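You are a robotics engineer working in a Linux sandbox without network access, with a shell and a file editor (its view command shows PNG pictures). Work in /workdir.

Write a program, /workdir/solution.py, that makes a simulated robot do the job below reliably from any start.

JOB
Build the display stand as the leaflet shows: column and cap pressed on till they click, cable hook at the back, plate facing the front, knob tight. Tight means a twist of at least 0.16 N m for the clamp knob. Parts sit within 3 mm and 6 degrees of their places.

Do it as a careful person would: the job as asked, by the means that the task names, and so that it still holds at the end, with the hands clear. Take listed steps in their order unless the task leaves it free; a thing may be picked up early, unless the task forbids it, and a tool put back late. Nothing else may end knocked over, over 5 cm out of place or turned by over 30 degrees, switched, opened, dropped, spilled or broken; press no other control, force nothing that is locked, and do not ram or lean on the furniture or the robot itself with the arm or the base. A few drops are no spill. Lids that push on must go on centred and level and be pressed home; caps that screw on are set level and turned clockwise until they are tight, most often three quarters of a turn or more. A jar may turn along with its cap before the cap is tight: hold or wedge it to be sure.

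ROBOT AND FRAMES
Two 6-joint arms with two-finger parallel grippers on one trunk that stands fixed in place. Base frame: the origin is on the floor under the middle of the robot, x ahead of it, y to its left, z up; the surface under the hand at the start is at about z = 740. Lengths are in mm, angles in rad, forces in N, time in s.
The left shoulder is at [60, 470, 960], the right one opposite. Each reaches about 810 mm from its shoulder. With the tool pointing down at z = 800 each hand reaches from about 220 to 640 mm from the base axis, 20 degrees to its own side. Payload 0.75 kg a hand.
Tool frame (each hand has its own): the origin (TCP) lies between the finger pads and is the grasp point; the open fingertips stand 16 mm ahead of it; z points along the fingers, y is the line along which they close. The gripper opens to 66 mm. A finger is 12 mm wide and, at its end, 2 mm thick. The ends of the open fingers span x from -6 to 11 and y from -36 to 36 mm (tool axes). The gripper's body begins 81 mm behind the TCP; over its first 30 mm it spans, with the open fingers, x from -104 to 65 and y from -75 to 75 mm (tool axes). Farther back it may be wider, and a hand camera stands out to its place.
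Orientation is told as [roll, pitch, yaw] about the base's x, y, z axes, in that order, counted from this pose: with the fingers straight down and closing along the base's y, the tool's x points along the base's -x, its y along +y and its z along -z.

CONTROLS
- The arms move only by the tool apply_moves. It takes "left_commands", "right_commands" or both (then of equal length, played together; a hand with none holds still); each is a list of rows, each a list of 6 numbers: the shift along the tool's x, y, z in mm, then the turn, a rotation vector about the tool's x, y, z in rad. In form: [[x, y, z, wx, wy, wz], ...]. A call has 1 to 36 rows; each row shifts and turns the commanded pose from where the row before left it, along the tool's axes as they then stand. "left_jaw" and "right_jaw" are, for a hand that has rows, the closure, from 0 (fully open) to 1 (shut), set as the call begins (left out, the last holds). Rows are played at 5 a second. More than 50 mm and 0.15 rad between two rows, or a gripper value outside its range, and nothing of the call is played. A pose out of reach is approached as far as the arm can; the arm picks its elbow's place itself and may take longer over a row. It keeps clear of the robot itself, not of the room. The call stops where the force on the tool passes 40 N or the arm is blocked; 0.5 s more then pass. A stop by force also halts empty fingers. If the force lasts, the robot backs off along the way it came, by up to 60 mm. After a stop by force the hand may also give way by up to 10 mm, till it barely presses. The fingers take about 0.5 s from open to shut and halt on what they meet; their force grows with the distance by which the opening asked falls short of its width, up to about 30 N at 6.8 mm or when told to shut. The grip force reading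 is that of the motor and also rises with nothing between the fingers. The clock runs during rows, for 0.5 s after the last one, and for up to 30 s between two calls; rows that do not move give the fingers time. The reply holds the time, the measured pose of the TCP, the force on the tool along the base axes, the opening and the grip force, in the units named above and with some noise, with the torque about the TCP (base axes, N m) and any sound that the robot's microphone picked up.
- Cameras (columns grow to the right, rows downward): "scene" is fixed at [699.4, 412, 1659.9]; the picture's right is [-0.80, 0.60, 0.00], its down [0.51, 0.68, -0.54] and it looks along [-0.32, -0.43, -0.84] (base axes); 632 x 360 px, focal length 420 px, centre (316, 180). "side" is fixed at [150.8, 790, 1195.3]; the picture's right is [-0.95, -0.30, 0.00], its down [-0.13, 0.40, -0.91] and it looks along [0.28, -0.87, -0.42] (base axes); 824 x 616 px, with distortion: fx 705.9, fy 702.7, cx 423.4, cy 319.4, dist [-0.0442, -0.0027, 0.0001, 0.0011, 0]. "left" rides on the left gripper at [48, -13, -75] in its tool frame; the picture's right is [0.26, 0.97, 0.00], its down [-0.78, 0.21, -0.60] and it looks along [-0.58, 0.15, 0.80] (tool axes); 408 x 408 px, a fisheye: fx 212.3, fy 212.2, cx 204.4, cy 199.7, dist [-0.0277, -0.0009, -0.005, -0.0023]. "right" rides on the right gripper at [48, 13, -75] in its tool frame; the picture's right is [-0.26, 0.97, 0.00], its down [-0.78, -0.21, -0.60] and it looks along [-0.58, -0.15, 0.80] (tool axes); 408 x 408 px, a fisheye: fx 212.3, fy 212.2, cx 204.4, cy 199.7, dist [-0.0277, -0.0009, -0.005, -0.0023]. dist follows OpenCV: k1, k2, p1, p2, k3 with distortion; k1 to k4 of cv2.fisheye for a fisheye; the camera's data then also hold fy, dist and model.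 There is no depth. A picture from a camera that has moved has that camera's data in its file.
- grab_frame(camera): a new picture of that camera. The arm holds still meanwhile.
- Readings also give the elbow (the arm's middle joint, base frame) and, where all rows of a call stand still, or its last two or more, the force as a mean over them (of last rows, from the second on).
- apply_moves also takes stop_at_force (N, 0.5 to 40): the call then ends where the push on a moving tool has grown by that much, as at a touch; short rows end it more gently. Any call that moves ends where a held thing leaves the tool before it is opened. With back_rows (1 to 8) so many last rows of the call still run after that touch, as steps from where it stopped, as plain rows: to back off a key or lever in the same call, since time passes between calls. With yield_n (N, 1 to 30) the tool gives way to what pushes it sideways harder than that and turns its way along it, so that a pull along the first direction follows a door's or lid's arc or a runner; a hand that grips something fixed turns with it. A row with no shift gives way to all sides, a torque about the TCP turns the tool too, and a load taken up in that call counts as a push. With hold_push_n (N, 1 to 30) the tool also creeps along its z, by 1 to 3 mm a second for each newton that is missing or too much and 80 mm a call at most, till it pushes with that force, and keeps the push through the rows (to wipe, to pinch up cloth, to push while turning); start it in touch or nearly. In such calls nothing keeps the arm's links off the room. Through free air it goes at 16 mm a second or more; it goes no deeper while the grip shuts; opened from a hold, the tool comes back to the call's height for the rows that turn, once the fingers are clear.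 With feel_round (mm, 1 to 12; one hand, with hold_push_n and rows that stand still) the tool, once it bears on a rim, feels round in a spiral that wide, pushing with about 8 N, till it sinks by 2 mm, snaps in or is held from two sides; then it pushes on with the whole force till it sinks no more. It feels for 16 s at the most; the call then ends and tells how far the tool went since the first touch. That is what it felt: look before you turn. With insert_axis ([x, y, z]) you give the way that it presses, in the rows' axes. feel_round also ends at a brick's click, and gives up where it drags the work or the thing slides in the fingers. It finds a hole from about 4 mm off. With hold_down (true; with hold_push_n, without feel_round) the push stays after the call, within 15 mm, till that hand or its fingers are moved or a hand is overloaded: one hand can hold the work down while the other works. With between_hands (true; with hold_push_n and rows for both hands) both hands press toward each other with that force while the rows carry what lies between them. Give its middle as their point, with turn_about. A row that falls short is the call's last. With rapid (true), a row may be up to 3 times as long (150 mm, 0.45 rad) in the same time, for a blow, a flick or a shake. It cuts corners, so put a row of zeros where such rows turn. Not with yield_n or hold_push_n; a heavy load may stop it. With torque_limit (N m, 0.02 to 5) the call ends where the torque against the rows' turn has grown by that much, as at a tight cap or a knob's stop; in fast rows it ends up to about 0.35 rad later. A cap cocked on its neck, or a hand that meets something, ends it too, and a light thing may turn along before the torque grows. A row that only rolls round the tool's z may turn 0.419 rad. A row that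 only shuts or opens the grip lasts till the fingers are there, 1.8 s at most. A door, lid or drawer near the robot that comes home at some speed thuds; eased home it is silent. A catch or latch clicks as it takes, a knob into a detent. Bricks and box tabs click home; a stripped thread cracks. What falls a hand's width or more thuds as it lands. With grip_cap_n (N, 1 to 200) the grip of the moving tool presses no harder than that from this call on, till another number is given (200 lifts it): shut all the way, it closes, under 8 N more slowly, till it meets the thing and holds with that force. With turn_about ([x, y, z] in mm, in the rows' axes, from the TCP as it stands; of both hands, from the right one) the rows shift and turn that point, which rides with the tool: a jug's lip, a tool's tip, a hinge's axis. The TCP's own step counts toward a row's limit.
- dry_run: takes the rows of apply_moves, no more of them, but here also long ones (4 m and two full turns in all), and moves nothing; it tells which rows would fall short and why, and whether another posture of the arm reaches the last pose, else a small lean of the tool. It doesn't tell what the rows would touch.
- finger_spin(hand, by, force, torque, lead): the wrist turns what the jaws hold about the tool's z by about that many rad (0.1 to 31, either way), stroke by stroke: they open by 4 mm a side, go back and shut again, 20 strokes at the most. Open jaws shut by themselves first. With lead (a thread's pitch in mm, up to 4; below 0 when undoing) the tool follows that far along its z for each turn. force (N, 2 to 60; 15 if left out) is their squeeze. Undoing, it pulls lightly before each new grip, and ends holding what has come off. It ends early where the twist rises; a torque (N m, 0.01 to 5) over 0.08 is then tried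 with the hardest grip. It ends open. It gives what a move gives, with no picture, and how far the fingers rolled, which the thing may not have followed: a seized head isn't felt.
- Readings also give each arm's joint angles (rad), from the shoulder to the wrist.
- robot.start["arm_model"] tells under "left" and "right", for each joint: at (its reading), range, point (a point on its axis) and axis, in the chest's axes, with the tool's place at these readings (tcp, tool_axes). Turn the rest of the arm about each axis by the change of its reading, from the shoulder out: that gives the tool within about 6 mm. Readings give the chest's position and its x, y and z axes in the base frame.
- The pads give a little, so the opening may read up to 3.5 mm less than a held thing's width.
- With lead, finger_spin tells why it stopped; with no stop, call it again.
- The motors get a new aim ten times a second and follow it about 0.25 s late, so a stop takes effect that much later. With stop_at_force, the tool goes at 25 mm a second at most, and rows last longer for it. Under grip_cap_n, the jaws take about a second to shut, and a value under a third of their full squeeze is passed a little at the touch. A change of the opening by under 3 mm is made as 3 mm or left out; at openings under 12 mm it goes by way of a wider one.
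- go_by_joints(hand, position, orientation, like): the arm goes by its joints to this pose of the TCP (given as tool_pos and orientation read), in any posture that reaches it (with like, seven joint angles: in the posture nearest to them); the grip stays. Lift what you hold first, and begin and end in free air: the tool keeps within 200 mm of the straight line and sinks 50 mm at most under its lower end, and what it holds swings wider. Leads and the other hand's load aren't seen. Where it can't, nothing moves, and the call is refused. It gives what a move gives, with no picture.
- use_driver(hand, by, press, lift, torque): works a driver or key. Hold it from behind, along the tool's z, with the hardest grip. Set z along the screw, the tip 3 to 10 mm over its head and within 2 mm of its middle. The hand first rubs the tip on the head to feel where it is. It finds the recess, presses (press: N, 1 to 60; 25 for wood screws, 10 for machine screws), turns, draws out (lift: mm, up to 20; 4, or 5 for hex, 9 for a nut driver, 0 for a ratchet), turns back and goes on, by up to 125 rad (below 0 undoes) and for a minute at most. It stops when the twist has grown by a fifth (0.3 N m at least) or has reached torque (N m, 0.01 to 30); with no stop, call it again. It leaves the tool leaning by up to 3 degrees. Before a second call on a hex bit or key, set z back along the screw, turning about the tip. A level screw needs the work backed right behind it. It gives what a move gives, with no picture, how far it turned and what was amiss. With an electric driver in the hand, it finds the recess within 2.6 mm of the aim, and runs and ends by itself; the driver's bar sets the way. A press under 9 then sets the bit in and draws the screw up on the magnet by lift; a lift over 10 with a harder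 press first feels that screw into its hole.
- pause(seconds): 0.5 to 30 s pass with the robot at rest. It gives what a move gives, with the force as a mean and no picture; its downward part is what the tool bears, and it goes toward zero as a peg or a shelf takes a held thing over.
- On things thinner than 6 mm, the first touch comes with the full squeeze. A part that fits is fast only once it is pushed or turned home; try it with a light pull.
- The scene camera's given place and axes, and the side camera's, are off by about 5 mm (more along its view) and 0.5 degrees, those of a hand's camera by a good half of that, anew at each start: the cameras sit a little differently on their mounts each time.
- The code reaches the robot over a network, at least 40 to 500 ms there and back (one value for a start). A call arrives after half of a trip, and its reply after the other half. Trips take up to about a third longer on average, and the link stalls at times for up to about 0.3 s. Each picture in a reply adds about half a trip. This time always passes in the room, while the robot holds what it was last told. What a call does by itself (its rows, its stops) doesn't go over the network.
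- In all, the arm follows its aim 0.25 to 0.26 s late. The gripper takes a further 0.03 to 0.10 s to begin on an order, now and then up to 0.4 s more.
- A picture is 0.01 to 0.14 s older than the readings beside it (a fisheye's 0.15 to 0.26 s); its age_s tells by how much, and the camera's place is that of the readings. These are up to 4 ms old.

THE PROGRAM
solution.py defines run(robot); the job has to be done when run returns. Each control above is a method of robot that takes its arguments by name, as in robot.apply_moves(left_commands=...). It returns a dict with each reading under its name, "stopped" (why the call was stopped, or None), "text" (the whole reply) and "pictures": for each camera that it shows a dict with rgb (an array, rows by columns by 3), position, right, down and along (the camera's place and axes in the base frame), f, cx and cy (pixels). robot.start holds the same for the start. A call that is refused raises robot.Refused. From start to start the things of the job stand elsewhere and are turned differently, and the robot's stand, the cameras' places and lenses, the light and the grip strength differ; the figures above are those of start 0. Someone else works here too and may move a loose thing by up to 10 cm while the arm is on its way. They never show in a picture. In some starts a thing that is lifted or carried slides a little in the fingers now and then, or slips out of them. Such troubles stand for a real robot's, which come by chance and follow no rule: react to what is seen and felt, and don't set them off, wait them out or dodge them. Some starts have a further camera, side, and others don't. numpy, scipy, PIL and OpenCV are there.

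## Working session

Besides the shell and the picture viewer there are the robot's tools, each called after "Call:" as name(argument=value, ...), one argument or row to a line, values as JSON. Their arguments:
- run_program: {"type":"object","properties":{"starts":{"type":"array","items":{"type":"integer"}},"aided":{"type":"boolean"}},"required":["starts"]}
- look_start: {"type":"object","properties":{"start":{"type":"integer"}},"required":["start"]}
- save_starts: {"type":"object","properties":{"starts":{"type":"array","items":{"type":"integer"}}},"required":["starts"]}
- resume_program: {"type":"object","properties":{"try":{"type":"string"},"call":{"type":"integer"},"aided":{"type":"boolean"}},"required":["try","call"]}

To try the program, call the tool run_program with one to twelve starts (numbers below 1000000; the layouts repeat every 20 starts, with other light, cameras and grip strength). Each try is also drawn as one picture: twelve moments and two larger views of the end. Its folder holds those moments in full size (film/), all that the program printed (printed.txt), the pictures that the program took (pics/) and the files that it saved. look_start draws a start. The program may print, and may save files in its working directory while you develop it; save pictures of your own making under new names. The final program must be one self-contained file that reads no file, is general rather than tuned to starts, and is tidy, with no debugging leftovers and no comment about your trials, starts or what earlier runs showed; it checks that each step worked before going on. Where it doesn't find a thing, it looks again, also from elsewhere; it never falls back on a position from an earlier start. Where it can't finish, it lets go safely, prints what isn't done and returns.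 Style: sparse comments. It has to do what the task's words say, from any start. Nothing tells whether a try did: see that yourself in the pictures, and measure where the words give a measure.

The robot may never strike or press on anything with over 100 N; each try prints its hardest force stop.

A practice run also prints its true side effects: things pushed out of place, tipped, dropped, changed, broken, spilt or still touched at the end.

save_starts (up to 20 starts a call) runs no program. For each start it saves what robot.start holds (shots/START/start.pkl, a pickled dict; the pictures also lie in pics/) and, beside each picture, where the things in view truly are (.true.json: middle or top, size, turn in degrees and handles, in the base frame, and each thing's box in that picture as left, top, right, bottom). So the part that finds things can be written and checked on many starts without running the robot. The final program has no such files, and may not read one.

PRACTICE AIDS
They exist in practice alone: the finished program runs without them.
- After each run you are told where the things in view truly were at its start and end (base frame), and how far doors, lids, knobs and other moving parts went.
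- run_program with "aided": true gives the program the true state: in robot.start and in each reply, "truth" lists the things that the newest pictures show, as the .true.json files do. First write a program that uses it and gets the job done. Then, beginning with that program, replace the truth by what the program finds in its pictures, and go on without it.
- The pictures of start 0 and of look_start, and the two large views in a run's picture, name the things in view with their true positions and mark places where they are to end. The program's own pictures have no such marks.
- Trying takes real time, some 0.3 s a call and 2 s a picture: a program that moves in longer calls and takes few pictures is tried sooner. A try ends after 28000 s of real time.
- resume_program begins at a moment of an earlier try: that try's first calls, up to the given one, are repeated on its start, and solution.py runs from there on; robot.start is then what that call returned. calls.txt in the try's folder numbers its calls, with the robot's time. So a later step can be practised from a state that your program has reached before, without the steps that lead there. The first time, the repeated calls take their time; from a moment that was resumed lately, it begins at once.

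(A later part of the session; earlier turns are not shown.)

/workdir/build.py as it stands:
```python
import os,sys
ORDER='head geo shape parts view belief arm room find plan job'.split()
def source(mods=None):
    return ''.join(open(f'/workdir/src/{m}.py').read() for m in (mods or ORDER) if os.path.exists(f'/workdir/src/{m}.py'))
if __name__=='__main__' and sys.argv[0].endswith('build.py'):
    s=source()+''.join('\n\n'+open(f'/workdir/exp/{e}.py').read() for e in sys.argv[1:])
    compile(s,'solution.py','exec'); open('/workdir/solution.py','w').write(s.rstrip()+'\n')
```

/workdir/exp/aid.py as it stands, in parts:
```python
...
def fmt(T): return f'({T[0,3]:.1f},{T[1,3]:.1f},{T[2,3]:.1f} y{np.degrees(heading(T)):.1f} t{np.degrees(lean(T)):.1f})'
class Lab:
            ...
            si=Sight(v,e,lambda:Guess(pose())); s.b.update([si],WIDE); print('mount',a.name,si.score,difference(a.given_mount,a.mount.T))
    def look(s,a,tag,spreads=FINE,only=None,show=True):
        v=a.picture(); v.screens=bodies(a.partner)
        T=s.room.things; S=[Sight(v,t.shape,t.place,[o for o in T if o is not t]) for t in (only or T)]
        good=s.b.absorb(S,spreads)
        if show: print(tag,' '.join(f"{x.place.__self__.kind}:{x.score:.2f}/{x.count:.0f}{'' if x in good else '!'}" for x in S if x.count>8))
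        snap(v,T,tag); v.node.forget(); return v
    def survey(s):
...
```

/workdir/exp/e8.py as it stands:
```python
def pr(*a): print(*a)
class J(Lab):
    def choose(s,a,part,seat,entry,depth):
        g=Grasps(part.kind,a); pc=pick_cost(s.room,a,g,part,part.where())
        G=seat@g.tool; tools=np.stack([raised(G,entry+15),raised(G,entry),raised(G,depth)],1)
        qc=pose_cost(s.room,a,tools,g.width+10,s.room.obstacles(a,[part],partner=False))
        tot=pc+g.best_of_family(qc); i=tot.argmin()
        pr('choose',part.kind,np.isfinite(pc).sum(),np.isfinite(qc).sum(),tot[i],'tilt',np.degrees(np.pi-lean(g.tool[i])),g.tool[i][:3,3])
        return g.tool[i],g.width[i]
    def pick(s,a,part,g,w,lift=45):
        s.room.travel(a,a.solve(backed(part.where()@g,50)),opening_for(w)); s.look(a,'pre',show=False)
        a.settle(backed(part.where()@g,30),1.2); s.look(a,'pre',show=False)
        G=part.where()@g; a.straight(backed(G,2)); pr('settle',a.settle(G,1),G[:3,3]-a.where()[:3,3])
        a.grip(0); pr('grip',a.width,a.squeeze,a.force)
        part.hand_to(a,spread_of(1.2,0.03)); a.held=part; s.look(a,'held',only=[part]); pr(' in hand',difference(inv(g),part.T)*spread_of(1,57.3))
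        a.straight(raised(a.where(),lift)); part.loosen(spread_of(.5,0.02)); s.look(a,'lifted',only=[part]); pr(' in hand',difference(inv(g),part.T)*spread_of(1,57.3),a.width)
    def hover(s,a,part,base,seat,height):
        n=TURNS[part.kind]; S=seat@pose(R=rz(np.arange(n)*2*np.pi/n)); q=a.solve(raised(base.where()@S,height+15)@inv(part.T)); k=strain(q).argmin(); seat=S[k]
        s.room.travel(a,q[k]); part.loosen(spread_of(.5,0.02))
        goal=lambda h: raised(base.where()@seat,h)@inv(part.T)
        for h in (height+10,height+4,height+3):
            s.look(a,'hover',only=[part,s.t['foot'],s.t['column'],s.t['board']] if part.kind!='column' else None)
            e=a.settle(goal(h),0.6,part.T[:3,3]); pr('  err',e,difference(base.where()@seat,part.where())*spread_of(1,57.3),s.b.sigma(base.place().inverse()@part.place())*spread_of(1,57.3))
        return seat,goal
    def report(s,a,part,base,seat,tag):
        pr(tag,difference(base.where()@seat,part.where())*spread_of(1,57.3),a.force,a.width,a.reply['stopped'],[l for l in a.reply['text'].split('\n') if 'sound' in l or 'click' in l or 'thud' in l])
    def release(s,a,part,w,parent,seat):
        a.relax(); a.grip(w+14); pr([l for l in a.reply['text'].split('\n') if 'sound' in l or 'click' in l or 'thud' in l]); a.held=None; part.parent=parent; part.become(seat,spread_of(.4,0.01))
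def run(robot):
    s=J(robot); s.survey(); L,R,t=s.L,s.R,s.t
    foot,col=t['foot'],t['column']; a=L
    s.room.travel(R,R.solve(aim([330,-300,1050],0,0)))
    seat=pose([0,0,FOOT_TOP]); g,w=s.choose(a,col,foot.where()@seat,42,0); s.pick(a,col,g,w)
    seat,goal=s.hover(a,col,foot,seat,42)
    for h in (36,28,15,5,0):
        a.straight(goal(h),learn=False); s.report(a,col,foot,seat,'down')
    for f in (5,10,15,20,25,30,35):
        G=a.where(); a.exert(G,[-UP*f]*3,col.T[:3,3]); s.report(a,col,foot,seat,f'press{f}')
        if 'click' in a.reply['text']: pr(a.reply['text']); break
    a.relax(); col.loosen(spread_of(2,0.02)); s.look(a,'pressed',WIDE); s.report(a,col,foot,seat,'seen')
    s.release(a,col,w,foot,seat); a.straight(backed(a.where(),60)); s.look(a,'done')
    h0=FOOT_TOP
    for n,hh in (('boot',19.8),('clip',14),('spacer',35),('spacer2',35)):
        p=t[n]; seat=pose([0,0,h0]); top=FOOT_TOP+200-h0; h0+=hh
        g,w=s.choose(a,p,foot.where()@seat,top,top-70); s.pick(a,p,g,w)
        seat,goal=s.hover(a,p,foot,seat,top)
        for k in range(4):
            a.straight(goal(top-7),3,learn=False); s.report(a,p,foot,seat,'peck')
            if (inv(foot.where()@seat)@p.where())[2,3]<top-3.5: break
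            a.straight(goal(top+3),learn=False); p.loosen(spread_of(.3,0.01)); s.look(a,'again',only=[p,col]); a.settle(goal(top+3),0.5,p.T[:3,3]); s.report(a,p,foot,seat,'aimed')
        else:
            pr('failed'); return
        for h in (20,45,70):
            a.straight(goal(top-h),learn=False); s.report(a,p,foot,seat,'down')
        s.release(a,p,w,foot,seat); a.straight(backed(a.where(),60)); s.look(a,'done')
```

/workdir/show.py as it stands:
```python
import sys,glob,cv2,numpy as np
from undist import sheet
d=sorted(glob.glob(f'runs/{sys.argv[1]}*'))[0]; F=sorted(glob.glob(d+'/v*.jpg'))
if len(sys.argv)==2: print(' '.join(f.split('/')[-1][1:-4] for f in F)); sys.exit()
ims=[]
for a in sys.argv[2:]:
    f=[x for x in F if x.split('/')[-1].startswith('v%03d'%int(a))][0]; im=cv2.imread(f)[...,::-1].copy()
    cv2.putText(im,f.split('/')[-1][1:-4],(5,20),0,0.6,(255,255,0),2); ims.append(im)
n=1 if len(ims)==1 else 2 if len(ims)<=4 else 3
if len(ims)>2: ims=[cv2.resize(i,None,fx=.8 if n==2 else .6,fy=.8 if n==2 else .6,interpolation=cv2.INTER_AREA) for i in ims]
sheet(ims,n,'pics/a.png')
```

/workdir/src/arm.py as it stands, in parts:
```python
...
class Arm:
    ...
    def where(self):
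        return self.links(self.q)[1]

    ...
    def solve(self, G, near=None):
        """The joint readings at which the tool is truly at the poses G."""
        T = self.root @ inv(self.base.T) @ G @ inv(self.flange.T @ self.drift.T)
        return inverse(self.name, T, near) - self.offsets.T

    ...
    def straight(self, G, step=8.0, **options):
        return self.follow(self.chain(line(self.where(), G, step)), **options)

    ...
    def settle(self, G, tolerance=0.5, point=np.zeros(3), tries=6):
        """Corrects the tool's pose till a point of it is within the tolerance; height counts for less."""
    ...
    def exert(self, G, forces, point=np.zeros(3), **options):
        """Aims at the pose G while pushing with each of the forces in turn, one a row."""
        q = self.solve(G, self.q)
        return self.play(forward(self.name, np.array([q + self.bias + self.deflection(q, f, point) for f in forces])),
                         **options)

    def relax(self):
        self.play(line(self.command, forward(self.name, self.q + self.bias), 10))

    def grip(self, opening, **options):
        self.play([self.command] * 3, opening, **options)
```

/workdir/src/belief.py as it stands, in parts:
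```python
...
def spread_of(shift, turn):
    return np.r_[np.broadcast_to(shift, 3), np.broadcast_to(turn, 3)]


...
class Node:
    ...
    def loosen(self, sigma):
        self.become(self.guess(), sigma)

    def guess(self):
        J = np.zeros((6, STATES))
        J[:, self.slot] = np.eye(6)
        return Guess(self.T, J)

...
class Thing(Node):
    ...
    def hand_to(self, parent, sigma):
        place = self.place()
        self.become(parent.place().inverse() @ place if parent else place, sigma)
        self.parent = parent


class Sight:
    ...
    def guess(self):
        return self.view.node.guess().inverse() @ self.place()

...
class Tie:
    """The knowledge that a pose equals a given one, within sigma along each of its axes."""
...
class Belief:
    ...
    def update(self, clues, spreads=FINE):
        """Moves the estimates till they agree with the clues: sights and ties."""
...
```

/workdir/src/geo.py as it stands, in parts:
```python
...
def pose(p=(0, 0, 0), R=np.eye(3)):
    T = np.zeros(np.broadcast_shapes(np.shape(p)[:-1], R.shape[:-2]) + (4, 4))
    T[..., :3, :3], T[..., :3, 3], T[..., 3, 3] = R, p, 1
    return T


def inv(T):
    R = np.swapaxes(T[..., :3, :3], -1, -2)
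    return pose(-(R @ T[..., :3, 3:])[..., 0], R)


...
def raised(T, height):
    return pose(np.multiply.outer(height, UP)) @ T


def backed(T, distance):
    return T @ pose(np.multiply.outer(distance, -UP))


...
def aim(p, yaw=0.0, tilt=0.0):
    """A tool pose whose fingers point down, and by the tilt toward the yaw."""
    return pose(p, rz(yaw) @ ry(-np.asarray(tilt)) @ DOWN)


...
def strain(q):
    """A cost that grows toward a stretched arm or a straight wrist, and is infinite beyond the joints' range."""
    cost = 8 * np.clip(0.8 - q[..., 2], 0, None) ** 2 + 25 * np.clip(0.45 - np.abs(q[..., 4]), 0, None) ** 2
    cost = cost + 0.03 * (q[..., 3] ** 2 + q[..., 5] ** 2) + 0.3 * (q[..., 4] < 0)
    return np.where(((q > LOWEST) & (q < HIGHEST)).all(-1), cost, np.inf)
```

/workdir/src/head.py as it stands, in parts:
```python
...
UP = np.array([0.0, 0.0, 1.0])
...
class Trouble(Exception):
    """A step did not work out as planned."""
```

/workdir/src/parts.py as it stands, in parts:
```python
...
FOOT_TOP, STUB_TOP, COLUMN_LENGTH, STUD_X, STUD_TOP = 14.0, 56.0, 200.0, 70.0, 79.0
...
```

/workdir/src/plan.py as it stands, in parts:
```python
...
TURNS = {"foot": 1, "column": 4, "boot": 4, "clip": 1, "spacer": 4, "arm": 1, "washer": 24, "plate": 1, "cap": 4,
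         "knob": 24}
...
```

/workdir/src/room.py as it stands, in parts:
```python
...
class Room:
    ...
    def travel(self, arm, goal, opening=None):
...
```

View /workdir/pics/a.png

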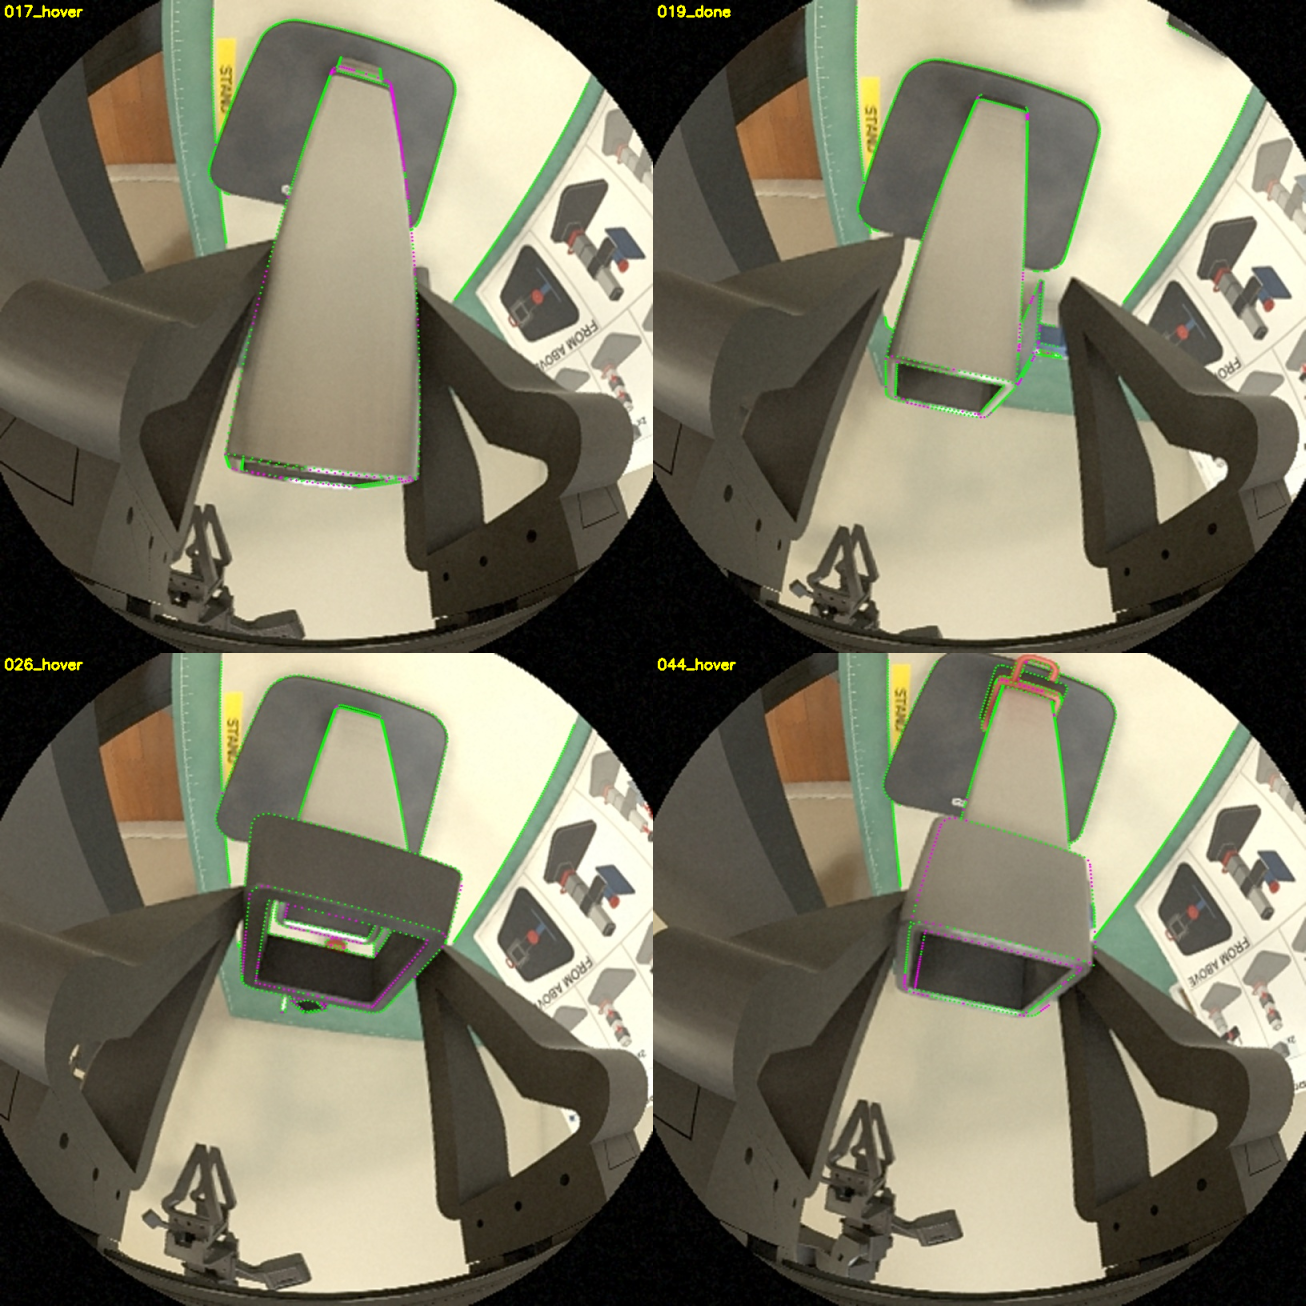

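```bash
cd /workdir && cat >> exp/aid.py <<'E'
_call=Arm.call
CALLS=[0]
def call(self,control,**o):
    r=_call(self,control,**o); CALLS[0]+=1
    for l in r['text'].split('\n'):
        if not l.startswith(('t:','left_','right_','chest')) and l.strip(): print('   >>',control,l[:300])
    return r
Arm.call=call
E
python3 - <<'E'
s=open('/workdir/exp/e8.py').read()
s=s[:s.index('def run(robot)')]
s=s.replace("part.hand_to(a,spread_of(1.2,0.03)); a.held=part; s.look(a,'held',only=[part])","""part.hand_to(a,spread_of(1.2,0.03)); a.held=part
        s.b.update([Tie(lambda:part.guess()@g,pose(),[30,.4,30,.02,1,.02 if TURNS[part.kind]<24 else 1])],(1,1)); s.look(a,'held',only=[part])""")
s=s.replace(",a.reply['stopped'],[l for l in a.reply['text'].split('\\n') if 'sound' in l or 'click' in l or 'thud' in l])",")").replace(" pr([l for l in a.reply['text'].split('\\n') if 'sound' in l or 'click' in l or 'thud' in l]);","")
s=s.replace("only=[part,s.t['foot'],s.t['column'],s.t['board']] if part.kind!='column' else None","only=None")
s+='''
    def thread(s,a,p,base,seat,top,deep,lift=45):
        g,w=s.choose(a,p,base.where()@seat,top,max(top-deep,0)); s.pick(a,p,g,w,lift)
        seat,goal=s.hover(a,p,base,seat,top)
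        for k in range(6):
            a.straight(goal(max(top-8,0)),3,learn=False); s.report(a,p,base,seat,'peck')
            if (inv(base.where()@seat)@p.where())[2,3]<top-4: break
            a.straight(goal(top+3),learn=False); p.loosen(spread_of(.3,0.01)); s.look(a,'again',show=False); a.settle(goal(top+3),0.5,p.T[:3,3]); s.report(a,p,base,seat,'aimed')
        else:
            raise Trouble('failed')
        a.straight(goal(max(top-deep,0)),learn=False); s.report(a,p,base,seat,'down')
        return w,seat,goal
    def presstop(s,a,T,tag):
        G=min((T@aim([0,0,0],k*np.pi/2,0.4)@pose([-7,0,-16]) for k in range(4)),key=lambda G:strain(a.solve(G)))
        s.room.travel(a,a.solve(raised(G,25)),0); a.settle(raised(G,5),0.8); a.straight(G,learn=False); tip=np.array([7,0,16.])
        for f in (5,10,15,20,25,30,34,38):
            a.exert(G,[-UP*f]*3,tip); pr(tag,f,a.where()[:3,3]-G[:3,3],a.force)
            if 'click' in a.reply['text'] or a.reply['stopped']: break
        a.relax(); a.straight(raised(G,30),learn=False)
def run(robot):
    s=J(robot); s.survey(); L,R,t=s.L,s.R,s.t
    foot,col=t['foot'],t['column']; a=L
    s.room.travel(R,R.solve(aim([330,-300,1050],0,0)))
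    w,seat,goal=s.thread(a,col,foot,pose([0,0,FOOT_TOP]),42,42)
    for f in (5,10,15,20):
        G=a.where(); a.exert(G,[-UP*f]*3,col.T[:3,3]); s.report(a,col,foot,seat,f'press{f}')
    s.release(a,col,w,foot,seat); a.straight(backed(a.where(),60)); col.loosen([0,0,3,0,0,0]); s.look(a,'done'); pr(fmt(col.T))
    s.presstop(a,foot.where()@pose([-16.3,0,214]),'top'); a.grip(66); col.loosen([0,0,3,0,0,0]); s.look(a,'done'); pr(fmt(col.T))
    h0=FOOT_TOP
    for n,hh in (('boot',19.8),('clip',14),('spacer',35),('spacer2',35),('arm',34)):
        p=t[n]; seat=pose([0,0,h0]); top=FOOT_TOP+200-h0; h0+=hh
        if n=='arm': s.room.travel(L,L.solve(aim([330,300,1050],0,0))); a=R
        w,seat,goal=s.thread(a,p,foot,seat,top,80 if n!='arm' else 95)
        s.release(a,p,w,foot,seat); a.straight(backed(a.where(),60)); s.look(a,'done')
    print('CALL',CALLS)
    arm=t['arm']
    for n,h0,hh in (('washer',34.2,5),('plate',39.2,26)):
        p=t[n]
        w,seat,goal=s.thread(a,p,arm,pose([70,0,h0]),79-h0,79-h0-4); s.release(a,p,w,arm,seat); a.straight(raised(a.where(),60)); s.look(a,'done')
    s.room.travel(R,R.solve(aim([330,-300,1050],0,0))); a=L; p=t['cap']
    w,seat,goal=s.thread(a,p,foot,pose([0,0,208]),6,6); s.release(a,p,w,foot,seat); a.straight(raised(a.where(),60)); p.loosen([0,0,3,0,0,0]); s.look(a,'done'); pr(fmt(p.T))
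    s.presstop(a,foot.where()@pose([0,0,226]),'cap'); a.grip(66); p.loosen([0,0,3,0,0,0]); s.look(a,'done'); pr(fmt(p.T))
    s.room.travel(L,L.solve(aim([330,300,1050],0,0))); a=R; p=t['knob']
    seat=pose([70,0,65.4]); g,w=s.choose(a,p,arm.where()@seat,14,0); s.pick(a,p,g,w); seat,goal=s.hover(a,p,arm,seat,13.6)
    a.straight(goal(5),3,learn=False); s.report(a,p,arm,seat,'peck'); s.look(a,'knob')
    r=a.call('finger_spin',hand='right',by=12.,force=20.,torque=0.25,lead=1.25); a.command=a.reading; s.report(a,p,arm,seat,'spun'); s.look(a,'spun')
'''
open('/workdir/exp/e9.py','w').write(s)
E
python3 build.py util aid e9
```

```text
(no output)
```

Call:
run_program(
  starts=[0],
  aided=true,
)

```text
start 0: the program crashed; ended at 723 s after 477 calls; force stops 1, the hardest at 44 N; side effects: ms head is still touched; picture: runs/012_start0/film.png
truly, at the start (base frame, mm): display stand foot middle [402.0, -68.0, 776.0], turned -7.0 degrees; column boot middle [535.0, 130.0, 758.0], turned -90.0 degrees; cable clip middle [433.0, 117.0, 755.0], turned -69.0 degrees; height spacer middle [416.0, 352.0, 757.0], turned 164.0 degrees; height spacer middle [306.0, 333.0, 757.0], turned -41.0 degrees; stand arm middle [398.0, -435.0, 779.0], turned -146.0 degrees; swivel washer middle [535.0, -325.0, 758.0], turned -90.0 degrees; mounting plate middle [512.0, -230.0, 799.0], turned -90.0 degrees; stand column middle [540.0, 230.0, 848.0], turned -90.0 degrees; clamp knob middle [437.0, -308.0, 756.0], turned 61.0 degrees; column cap middle [356.0, 153.0, 757.0], turned 5.0 degrees; cream parts board middle [445.0, -40.0, 774.0], turned -90.0 degrees; display stand leaflet middle [715.0, -40.0, 873.0], turned -90.0 degrees
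truly, at the end (base frame, mm): display stand foot middle [402.0, -68.0, 776.0], turned -7.0 degrees; column boot middle [409.0, -13.0, 772.0], turned 174.0 degrees; cable clip middle [410.0, 1.0, 789.0], turned -5.0 degrees; height spacer middle [409.0, -13.0, 813.0], turned -6.0 degrees; height spacer middle [409.0, -13.0, 848.0], turned 174.0 degrees; stand arm middle [406.0, -43.0, 905.0], turned -6.0 degrees; swivel washer middle [401.0, -84.0, 902.0], turned -61.0 degrees; mounting plate middle [399.0, -101.0, 961.0], turned -6.0 degrees; stand column middle [409.0, -13.0, 862.0], turned 174.0 degrees; clamp knob middle [437.0, -308.0, 756.0], turned 61.0 degrees; column cap middle [356.0, 153.0, 757.0], turned 5.0 degrees; cream parts board middle [445.0, -40.0, 774.0], turned -90.0 degrees; display stand leaflet middle [715.0, -40.0, 873.0], turned -90.0 degrees
-2.443]
   >> apply_moves stops so far: 1, the hardest at 44 N
aimed [-0.91 -0.23 42.68 -0.11  0.08  0.1 ] [-0.8 -0.6 -1.9] 25.4
   >> apply_moves right joints allow a turn about the tool's z of: [3.665, -2.443]
   >> apply_moves stops so far: 1, the hardest at 44 N
peck [-0.53  0.96 38.34  0.41  0.35  0.1 ] [0.4 0.2 7.3] 25.4
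   >> apply_moves right joints allow a turn about the tool's z of: [3.665, -2.443]
   >> apply_moves stops so far: 1, the hardest at 44 N
   >> apply_moves right joints allow a turn about the tool's z of: [3.491, -2.443]
   >> apply_moves stops so far: 1, the hardest at 44 N
   >> apply_moves right joints allow a turn about the tool's z of: [3.491, -2.443]
   >> apply_moves stops so far: 1, the hardest at 44 N
   >> apply_moves right joints allow a turn about the tool's z of: [3.491, -2.443]
   >> apply_moves stops so far: 1, the hardest at 44 N
   >> apply_moves right joints allow a turn about the tool's z of: [3.491, -2.443]
   >> apply_moves stops so far: 1, the hardest at 44 N
   >> apply_moves right joints allow a turn about the tool's z of: [3.491, -2.443]
   >> apply_moves stops so far: 1, the hardest at 44 N
   >> apply_moves right joints allow a turn about the tool's z of: [3.491, -2.443]
   >> apply_moves stops so far: 1, the hardest at 44 N
aimed [-1.59  1.43 45.64  0.54  0.45  0.05] [ 0.3  0.9 -0.3] 25.4
   >> apply_moves right joints allow a turn about the tool's z of: [3.491, -2.443]
   >> apply_moves stops so far: 1, the hardest at 44 N
peck [-1.86  2.25 38.54  0.43  0.52 -0.05] [1.8 1.5 6.1] 25.4
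   >> apply_moves right joints allow a turn about the tool's z of: [3.491, -2.443]
   >> apply_moves stops so far: 1, the hardest at 44 N
   >> apply_moves right joints allow a turn about the tool's z of: [3.491, -2.443]
   >> apply_moves stops so far: 1, the hardest at 44 N
aimed [-0.49 -0.44 43.18 -0.36 -0.22 -0.17] [-3.5 -4.2 -2.8] 25.4
Traceback (most recent call last):
  File "solution.py", line 1219, in run
    w,seat,goal=s.thread(a,p,arm,pose([70,0,h0]),79-h0,79-h0-4); s.release(a,p,w,arm,seat); a.straight(raised(a.where(),60)); s.look(a,'done')
                ~~~~~~~~^^^^^^^^^^^^^^^^^^^^^^^^^^^^^^^^^^^^^^^
  File "solution.py", line 1190, in thread
    raise Trouble('failed')
<run_path>.Trouble: failed
```

```bash
cd /workdir && sed -i "s/if not l.startswith(('t:','left_','right_','chest')) and l.strip()/if not l.startswith(('t:','left_','right_','chest','stops so far')) and 'joints allow' not in l and l.strip()/" exp/aid.py; grep -v "^survey\|^hover\|^again\|^done\|joints allow\|stops so far\|^held\|^lifted" runs/012_start0/printed.txt | sed -n 8,150p | cut -c1-220; python3 show.py 012
```

```text
choose column 127 147 0.121621311234156 tilt 22.5 [  1.06  -0.   160.39]
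settle 0.6473827436023442 [ 0.53 -0.38  0.04]
grip 35.5 29.9 [-0.34  0.22  0.28]
 in hand [-1.92 -0.32  0.24 -0.14  0.47 -0.99]
 in hand [-2.26 -0.19  0.32 -0.13  0.63 -1.18] 35.5
  err 3.504248585573526 [ 3.05 -0.07 48.56  0.15 -1.15 -0.11] [0.68 0.55 0.81 0.3  0.3  0.48]
  err 4.024191436208579 [ 2.22  2.44 41.37  0.79 -0.89  0.13] [0.57 0.5  0.69 0.24 0.23 0.36]
  err 4.186338724765492 [ 1.85  1.   37.75  0.71 -0.86  0.02] [0.51 0.45 0.62 0.22 0.21 0.31]
peck [ 1.08  0.37 29.59  0.28 -0.17  0.2 ] [ 3.5 -4.6 -1. ] 35.5
down [ 0.51 -0.15  1.08  0.05 -0.02  0.31] [ 0.5 -2.1  0.8] 35.5
press5 [ 0.49 -0.05  1.08  0.05 -0.02  0.31] [0.2 0.3 6.3] 35.5
press10 [ 0.51 -0.15  0.98  0.05 -0.02  0.31] [ 0.6   0.54 11.77] 35.5
press15 [ 0.32 -0.05  0.81  0.16  0.09  0.33] [-1.18  1.83 18.56] 35.5
   >> apply_moves heard: snap
press20 [0.49 0.07 0.12 0.27 0.15 0.41] [-0.87  2.92 24.57] 35.5
(-0.0,0.0,14.5 y-179.6 t0.3)
top 5 [-0.72  0.57  1.68] [-1.28  3.23  4.5 ]
top 10 [-0.62  0.47  1.58] [-2.43  4.66 12.97]
top 15 [-0.52  0.45  1.56] [-3.2   5.09 18.74]
top 20 [-0.32  0.36  1.35] [-0.73  1.19 30.04]
top 25 [-0.32  0.36  1.35] [-0.74  0.74 36.56]
   >> apply_moves stopped in row 2 (left hand): the force on the tool passed its limit at 44 N (the readings are from after the stop); the commanded pose is now the measured one
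top 30 [-0.42  0.37 -1.84] [-1.2  0.8 -0.1]
(-0.1,-0.0,14.1 y-179.5 t0.2)
choose boot 25 16 0.41702250428603294 tilt 22.5 [ 1.06 -0.   21.39]
settle 1.7539362811776174 [1.49 0.79 0.98]
grip 53.3 30.0 [ 1.8  -1.35 -0.27]
 in hand [-1.82 -0.19  0.59 -0.26  0.04  0.25]
 in hand [-2.22 -0.14  1.   -0.04  1.23  0.14] 53.3
  err 1.1194129473408292 [  0.24  -0.99 209.17  -0.33  -0.11   0.09] [0.63 0.65 0.58 0.36 0.31 0.33]
  err 1.9804974866006693 [  0.24  -1.6  201.78  -0.17  -0.07   0.21] [0.57 0.61 0.52 0.28 0.24 0.25]
  err 0.49978515222006953 [ -0.02  -0.44 202.7   -0.06  -0.     0.03] [0.51 0.57 0.48 0.24 0.2  0.22]
peck [ -0.48  -0.11 198.49  -0.47   0.59  -0.06] [ 1.8 -1.2  1.5] 53.3
aimed [  0.03   0.34 203.24  -0.04  -0.24   0.28] [ 1.7 -1.1 -0.4] 53.3
peck [  0.27  -0.   195.08  -0.25   0.06   0.34] [-1.7  0.6 -1.2] 53.3
down [  0.25  -0.07 119.26  -0.06   0.07   0.26] [-1.6  1.8 -2.6] 53.3
   >> apply_moves heard: thud
choose clip 21 8 0.6884406116148276 tilt 22.5 [-1.06  0.   19.89]
settle 0.9253346813242731 [-0.47 -0.4  -1.37]
grip 45.8 30.1 [ 0.67 -0.22  0.02]
 in hand [ 0.16  0.03 -1.57 -0.31 -0.38 -0.45]
 in hand [ 0.02  0.15 -1.28 -0.18 -0.61 -0.16] 45.8
  err 0.3704973917052441 [  0.22   0.09 190.44   0.35   0.24   0.14] [0.56 0.57 0.55 0.39 0.31 0.31]
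  err 0.9961273193111921 [  0.02   0.92 184.69   0.28  -0.03   0.17] [0.5  0.53 0.49 0.29 0.24 0.23]
  err 2.9318140044875873 [  0.84   1.3  188.06   1.12  -0.35   0.5 ] [0.47 0.5  0.46 0.25 0.2  0.2 ]
peck [  1.     0.55 179.46   0.44  -0.57  -0.11] [-1.9  2.7 -0.8] 45.8
aimed [ -0.46  -0.33 183.17  -0.02   0.11  -0.32] [-2.9  3.3 -1.1] 45.8
peck [  0.22   0.32 178.84   0.43  -0.6   -0.04] [-2.2  0.6  2. ] 45.8
aimed [ -0.64  -0.99 181.33  -0.31   0.33   0.31] [-3.4  2.8 -1.7] 45.8
peck [  0.38   0.02 179.4    0.54  -0.56   0.1 ] [-1.7  2.3  3.3] 45.8
aimed [ -0.04   0.45 183.26   0.39  -0.27   0.21] [ 4.5 -6.2  1.5] 45.8
peck [  0.09   0.87 179.28   0.27  -0.45   0.17] [-4.5  6.  -1.4] 45.8
aimed [  0.16  -0.28 182.97   0.13  -0.05  -0.18] [-0.8  1.7 -1.5] 45.8
peck [ -0.17   0.13 177.37   0.54  -0.35   0.18] [-2.   1.4 -0.3] 45.8
aimed [ -1.02  -0.97 185.91  -0.03   0.44  -0.02] [-4.   4.2 -2.3] 45.8
peck [  0.1    0.72 174.91   0.37  -0.49   0.41] [ 2.9 -2.2  0.4] 45.8
down [-0.45 -0.07 99.29 -0.1  -0.04  0.3 ] [-2.4  1.9 -2. ] 45.8
   >> apply_moves heard: thud
choose spacer 34 29 0.35050272952278994 tilt 29.999999999999993 [-2.4   0.   31.16]
settle 0.3284106512273626 [ 0.09 -0.25  0.38]
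grip 43.9 30.1 [-0.77  1.2   1.07]
 in hand [ 0.76 -0.02  0.37 -0.37 -0.52 -0.23]
 in hand [ 1.04 -0.06  0.38 -0.64 -0.2  -0.34] 43.9
  err 1.2608247298062456 [ -1.17   0.   177.68  -0.12   0.24   0.32] [0.59 0.55 0.55 0.4  0.34 0.44]
  err 0.7855752017647131 [ -0.73  -0.57 170.26  -0.3    0.48   0.22] [0.53 0.51 0.49 0.31 0.26 0.33]
  err 0.5314481496358551 [ -0.1    0.46 169.53  -0.3    0.44   0.14] [0.46 0.45 0.44 0.26 0.21 0.27]
peck [  0.66   0.3  159.11   0.14  -0.2    0.22] [ 3.6 -4.1  0.8] 43.9
down [ 1.13  0.41 86.37  0.04 -0.16  0.32] [ 3.8 -4.9  0. ] 43.9
choose spacer 33 29 0.3843939384565233 tilt 29.999999999999993 [ 2.4  -0.   31.16]
settle 0.4550125090109912 [ 0.01 -0.43  0.3 ]
grip 43.9 30.0 [-0.29  1.07  0.02]
 in hand [-0.49 -0.31 -0.18 -0.38 -0.08 -0.16]
 in hand [-0.68 -0.26 -0.2  -0.26  0.01 -0.24] 43.9
  err 0.48635664141845336 [ -0.21   0.17 140.59   0.02  -0.23  -0.55] [0.56 0.52 0.53 0.4  0.32 0.43]
  err 1.7743363228642035 [  0.72   1.68 134.51   0.49  -0.34  -0.34] [0.5  0.49 0.48 0.31 0.25 0.32]
  err 0.4749396488083024 [ -0.32   0.11 134.35  -0.03   0.1   -0.07] [0.44 0.43 0.43 0.25 0.21 0.27]
peck [ -0.56  -0.17 123.16  -0.13   0.27   0.08] [ 4.  -4.4  0.4] 43.9
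down [-1.06 -0.41 53.55 -0.09  0.34  0.08] [ 0.  -0.3 -1.7] 43.9
choose arm 34 24 0.145580543333738 tilt 14.999999999999982 [37.69  0.   30.44]
settle 2.005348899877126 [-0.69 -1.88  0.29]
grip 25.4 30.3 [ 0.93  0.24 -0.06]
 in hand [-1.91  0.55  1.38  0.54  1.05 -0.28]
 in hand [-1.89  0.67  1.45  0.61  1.11 -0.36] 25.4
  err 3.8687519899470146 [  2.68   2.64 106.07   0.31  -0.42  -0.28] [0.75 0.68 0.69 0.3  0.31 0.42]
  err 1.5798135442319332 [ 1.4   0.39 99.79  0.16 -0.51 -0.23] [0.64 0.59 0.6  0.23 0.23 0.33]
  err 1.9986179152037489 [ 0.87 -1.57 97.58  0.23 -0.6  -0.24] [0.58 0.54 0.55 0.2  0.2  0.27]
peck [ 0.89 -0.02 83.74 -0.35 -0.58  0.04] [-1.5 -1.4 -3.7] 25.4
down [ 0.54 -0.44  1.3  -0.21 -0.13 -0.13] [-1.3 -0.9 -4.2] 25.4
CALL [270]
choose washer 125 111 0.24446661889159635 tilt 0.0 [-2.9  -0.78 13.  ]
settle 2.2899309400612746 [-2.04 -0.54 -1.79]
grip 24.0 30.4 [-1.26 -0.62  0.19]
 in hand [ 0.14  0.29 -2.19  0.47 -0.78  0.88]
 in hand [ 0.16  0.22 -2.05  0.23 -0.69  0.87] 24.0
  err 1.2537999139932148 [-0.4  -0.36 52.37  0.37 -0.38 -0.12] [0.73 0.55 0.96 1.31 1.31 3.56]
  err 0.618361244595871 [-0.58 -0.09 48.17  0.45  0.14 -0.11] [0.61 0.43 0.83 1.1  1.12 3.56]
  err 0.4992409192311076 [-0.11 -0.08 47.19  0.53  0.07 -0.16] [0.52 0.35 0.74 0.97 0.99 3.56]
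peck [-2.37 -0.19 42.01 -0.02  0.58 -0.02] [1.7 1.5 7.4] 23.3
aimed [ 0.81 -0.6  45.28  0.58 -0.04 -0.14] [ 1.5  0.9 -1.4] 23.3
peck [-2.18 -0.9  42.25 -0.04  0.75  0.01] [0.3 2.2 6.2] 23.3
aimed [-0.25 -0.81 47.76  0.59 -0.05 -0.03] [-0.8 -0.6 -0.4] 23.3
peck [ 1.18  0.98 34.91  0.22 -0.24 -0.34] [-2.4 -2.7 -1.8] 23.3
down [ 0.47  0.3   3.98  0.04 -0.05 -0.07] [-0.2  0.1 -1.2] 23.3
choose plate 10 17 0.018638403899334924 tilt 0.0 [-3.  0. 27.]
settle 0.2972616650748394 [-0.28  0.07 -0.09]
grip 25.4 30.3 [ 0.03 -0.38  0.05]
 in hand [ 0.37 -0.01 -0.05  0.21 -0.21  0.1 ]
 in hand [ 0.38 -0.01  0.02  0.43 -0.22  0.1 ] 25.4
  err 0.48132768196537506 [-1.   -0.54 49.42  0.04 -0.45 -0.1 ] [0.5  0.42 0.67 0.48 0.38 0.29]
  err 1.1584811012833163 [ 0.4   0.13 42.86  0.23 -0.35 -0.3 ] [0.45 0.39 0.61 0.38 0.31 0.23]
  err 0.9703179734691526 [-0.71  0.76 43.28  0.25  0.31 -0.06] [0.43 0.38 0.57 0.33 0.28 0.21]
peck [-0.65  0.68 38.55  0.48  0.47 -0.06] [1.6 1.2 6. ] 25.4
aimed [ 1.61  0.99 38.81 -0.26 -0.7  -0.3 ] [ 1.5  2.4 -1. ] 25.4
peck [ 0.5   0.74 37.95  0.28  0.37 -0.24] [-2.  -2.4 -2.2] 25.4
aimed [ 1.65 -1.41 40.74 -0.28 -0.81 -0.15] [-3.1 -2.8 -4. ] 25.4
peck [-0.56 -0.56 38.76  0.26  0.27 -0.03] [-0.9 -0.7  4.7] 25.4
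aimed [-0.    0.12 41.37 -0.06 -0.31 -0.15] [-0.6 -0.9 -2.9] 25.4
peck [-1.54 -0.03 38.51  0.34  0.66  0.2 ] [0.8 1.2 5.6] 25.4
aimed [-0.91 -0.23 42.68 -0.11  0.08  0.1 ] [-0.8 -0.6 -1.9] 25.4
peck [-0.53  0.96 38.34  0.41  0.35  0.1 ] [0.4 0.2 7.3] 25.4
aimed [-1.59  1.43 45.64  0.54  0.45  0.05] [ 0.3  0.9 -0.3] 25.4
peck [-1.86  2.25 38.54  0.43  0.52 -0.05] [1.8 1.5 6.1] 25.4
aimed [-0.49 -0.44 43.18 -0.36 -0.22 -0.17] [-3.5 -4.2 -2.8] 25.4
Traceback (most recent call last):
  File "solution.py", line 1219, in run
    w,seat,goal=s.thread(a,p,arm,pose([70,0,h0]),79-h0,79-h0-4); s.release(a,p,w,arm,seat); a.straight(raised(a.where(),60)); s.look(a,'done')
                ~~~~~~~~^^^^^^^^^^^^^^^^^^^^^^^^^^^^^^^^^^^^^^^
  File "solution.py", line 1190, in thread
    raise Trouble('failed')
<run_path>.Trouble: failed
001_survey 002_survey 003_survey 004_survey 005_survey 006_survey 007_survey 008_survey 009_survey 010_survey 011_pre 012_pre 013_held 014_lifted 015_hover 016_hover 017_hover 018_done 019_done 020_pre 021_pre 022_held 023_lifted 024_hover 025_hover 026_hover 027_again 028_done 029_pre 030_pre 031_held 032_lifted 033_hover 034_hover 035_hover 036_again 037_again 038_again 039_again 040_again 041_done 042_pre 043_pre 044_held 045_lifted 046_hover 047_hover 048_hover 049_done 050_pre 051_pre 052_held 053_lifted 054_hover 055_hover 056_hover 057_done 058_pre 059_pre 060_held 061_lifted 062_hover 063_hover 064_hover 065_done 066_pre 067_pre 068_held 069_lifted 070_hover 071_hover 072_hover 073_again 074_again 075_done 076_pre 077_pre 078_held 079_lifted 080_hover 081_hover 082_hover 083_again 084_again 085_again 086_again 087_again 088_again
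```

```bash
cd /workdir && ls && wc -l src/*.py exp/*.py
```

```text
D.json
build.py
dev.py
exp
old
pics
runs
sets2.pkl
shots
show.py
solution.py
src
start0
t1.py
truth.py
undist.py
  152 src/arm.py
  194 src/belief.py
  151 src/geo.py
   18 src/head.py
   91 src/kin.py
   88 src/parts.py
   70 src/plan.py
  122 src/room.py
  179 src/shape.py
  104 src/view.py
   54 exp/aid.py
   25 exp/base.py
   31 exp/e1.py
   24 exp/e2.py
   28 exp/e3.py
   19 exp/e4.py
   15 exp/e5.py
   22 exp/e6.py
   26 exp/e7.py
   55 exp/e8.py
   75 exp/e9.py
   10 exp/plot.py
   88 exp/pmodels.py
   13 exp/util.py
 1654 total
```

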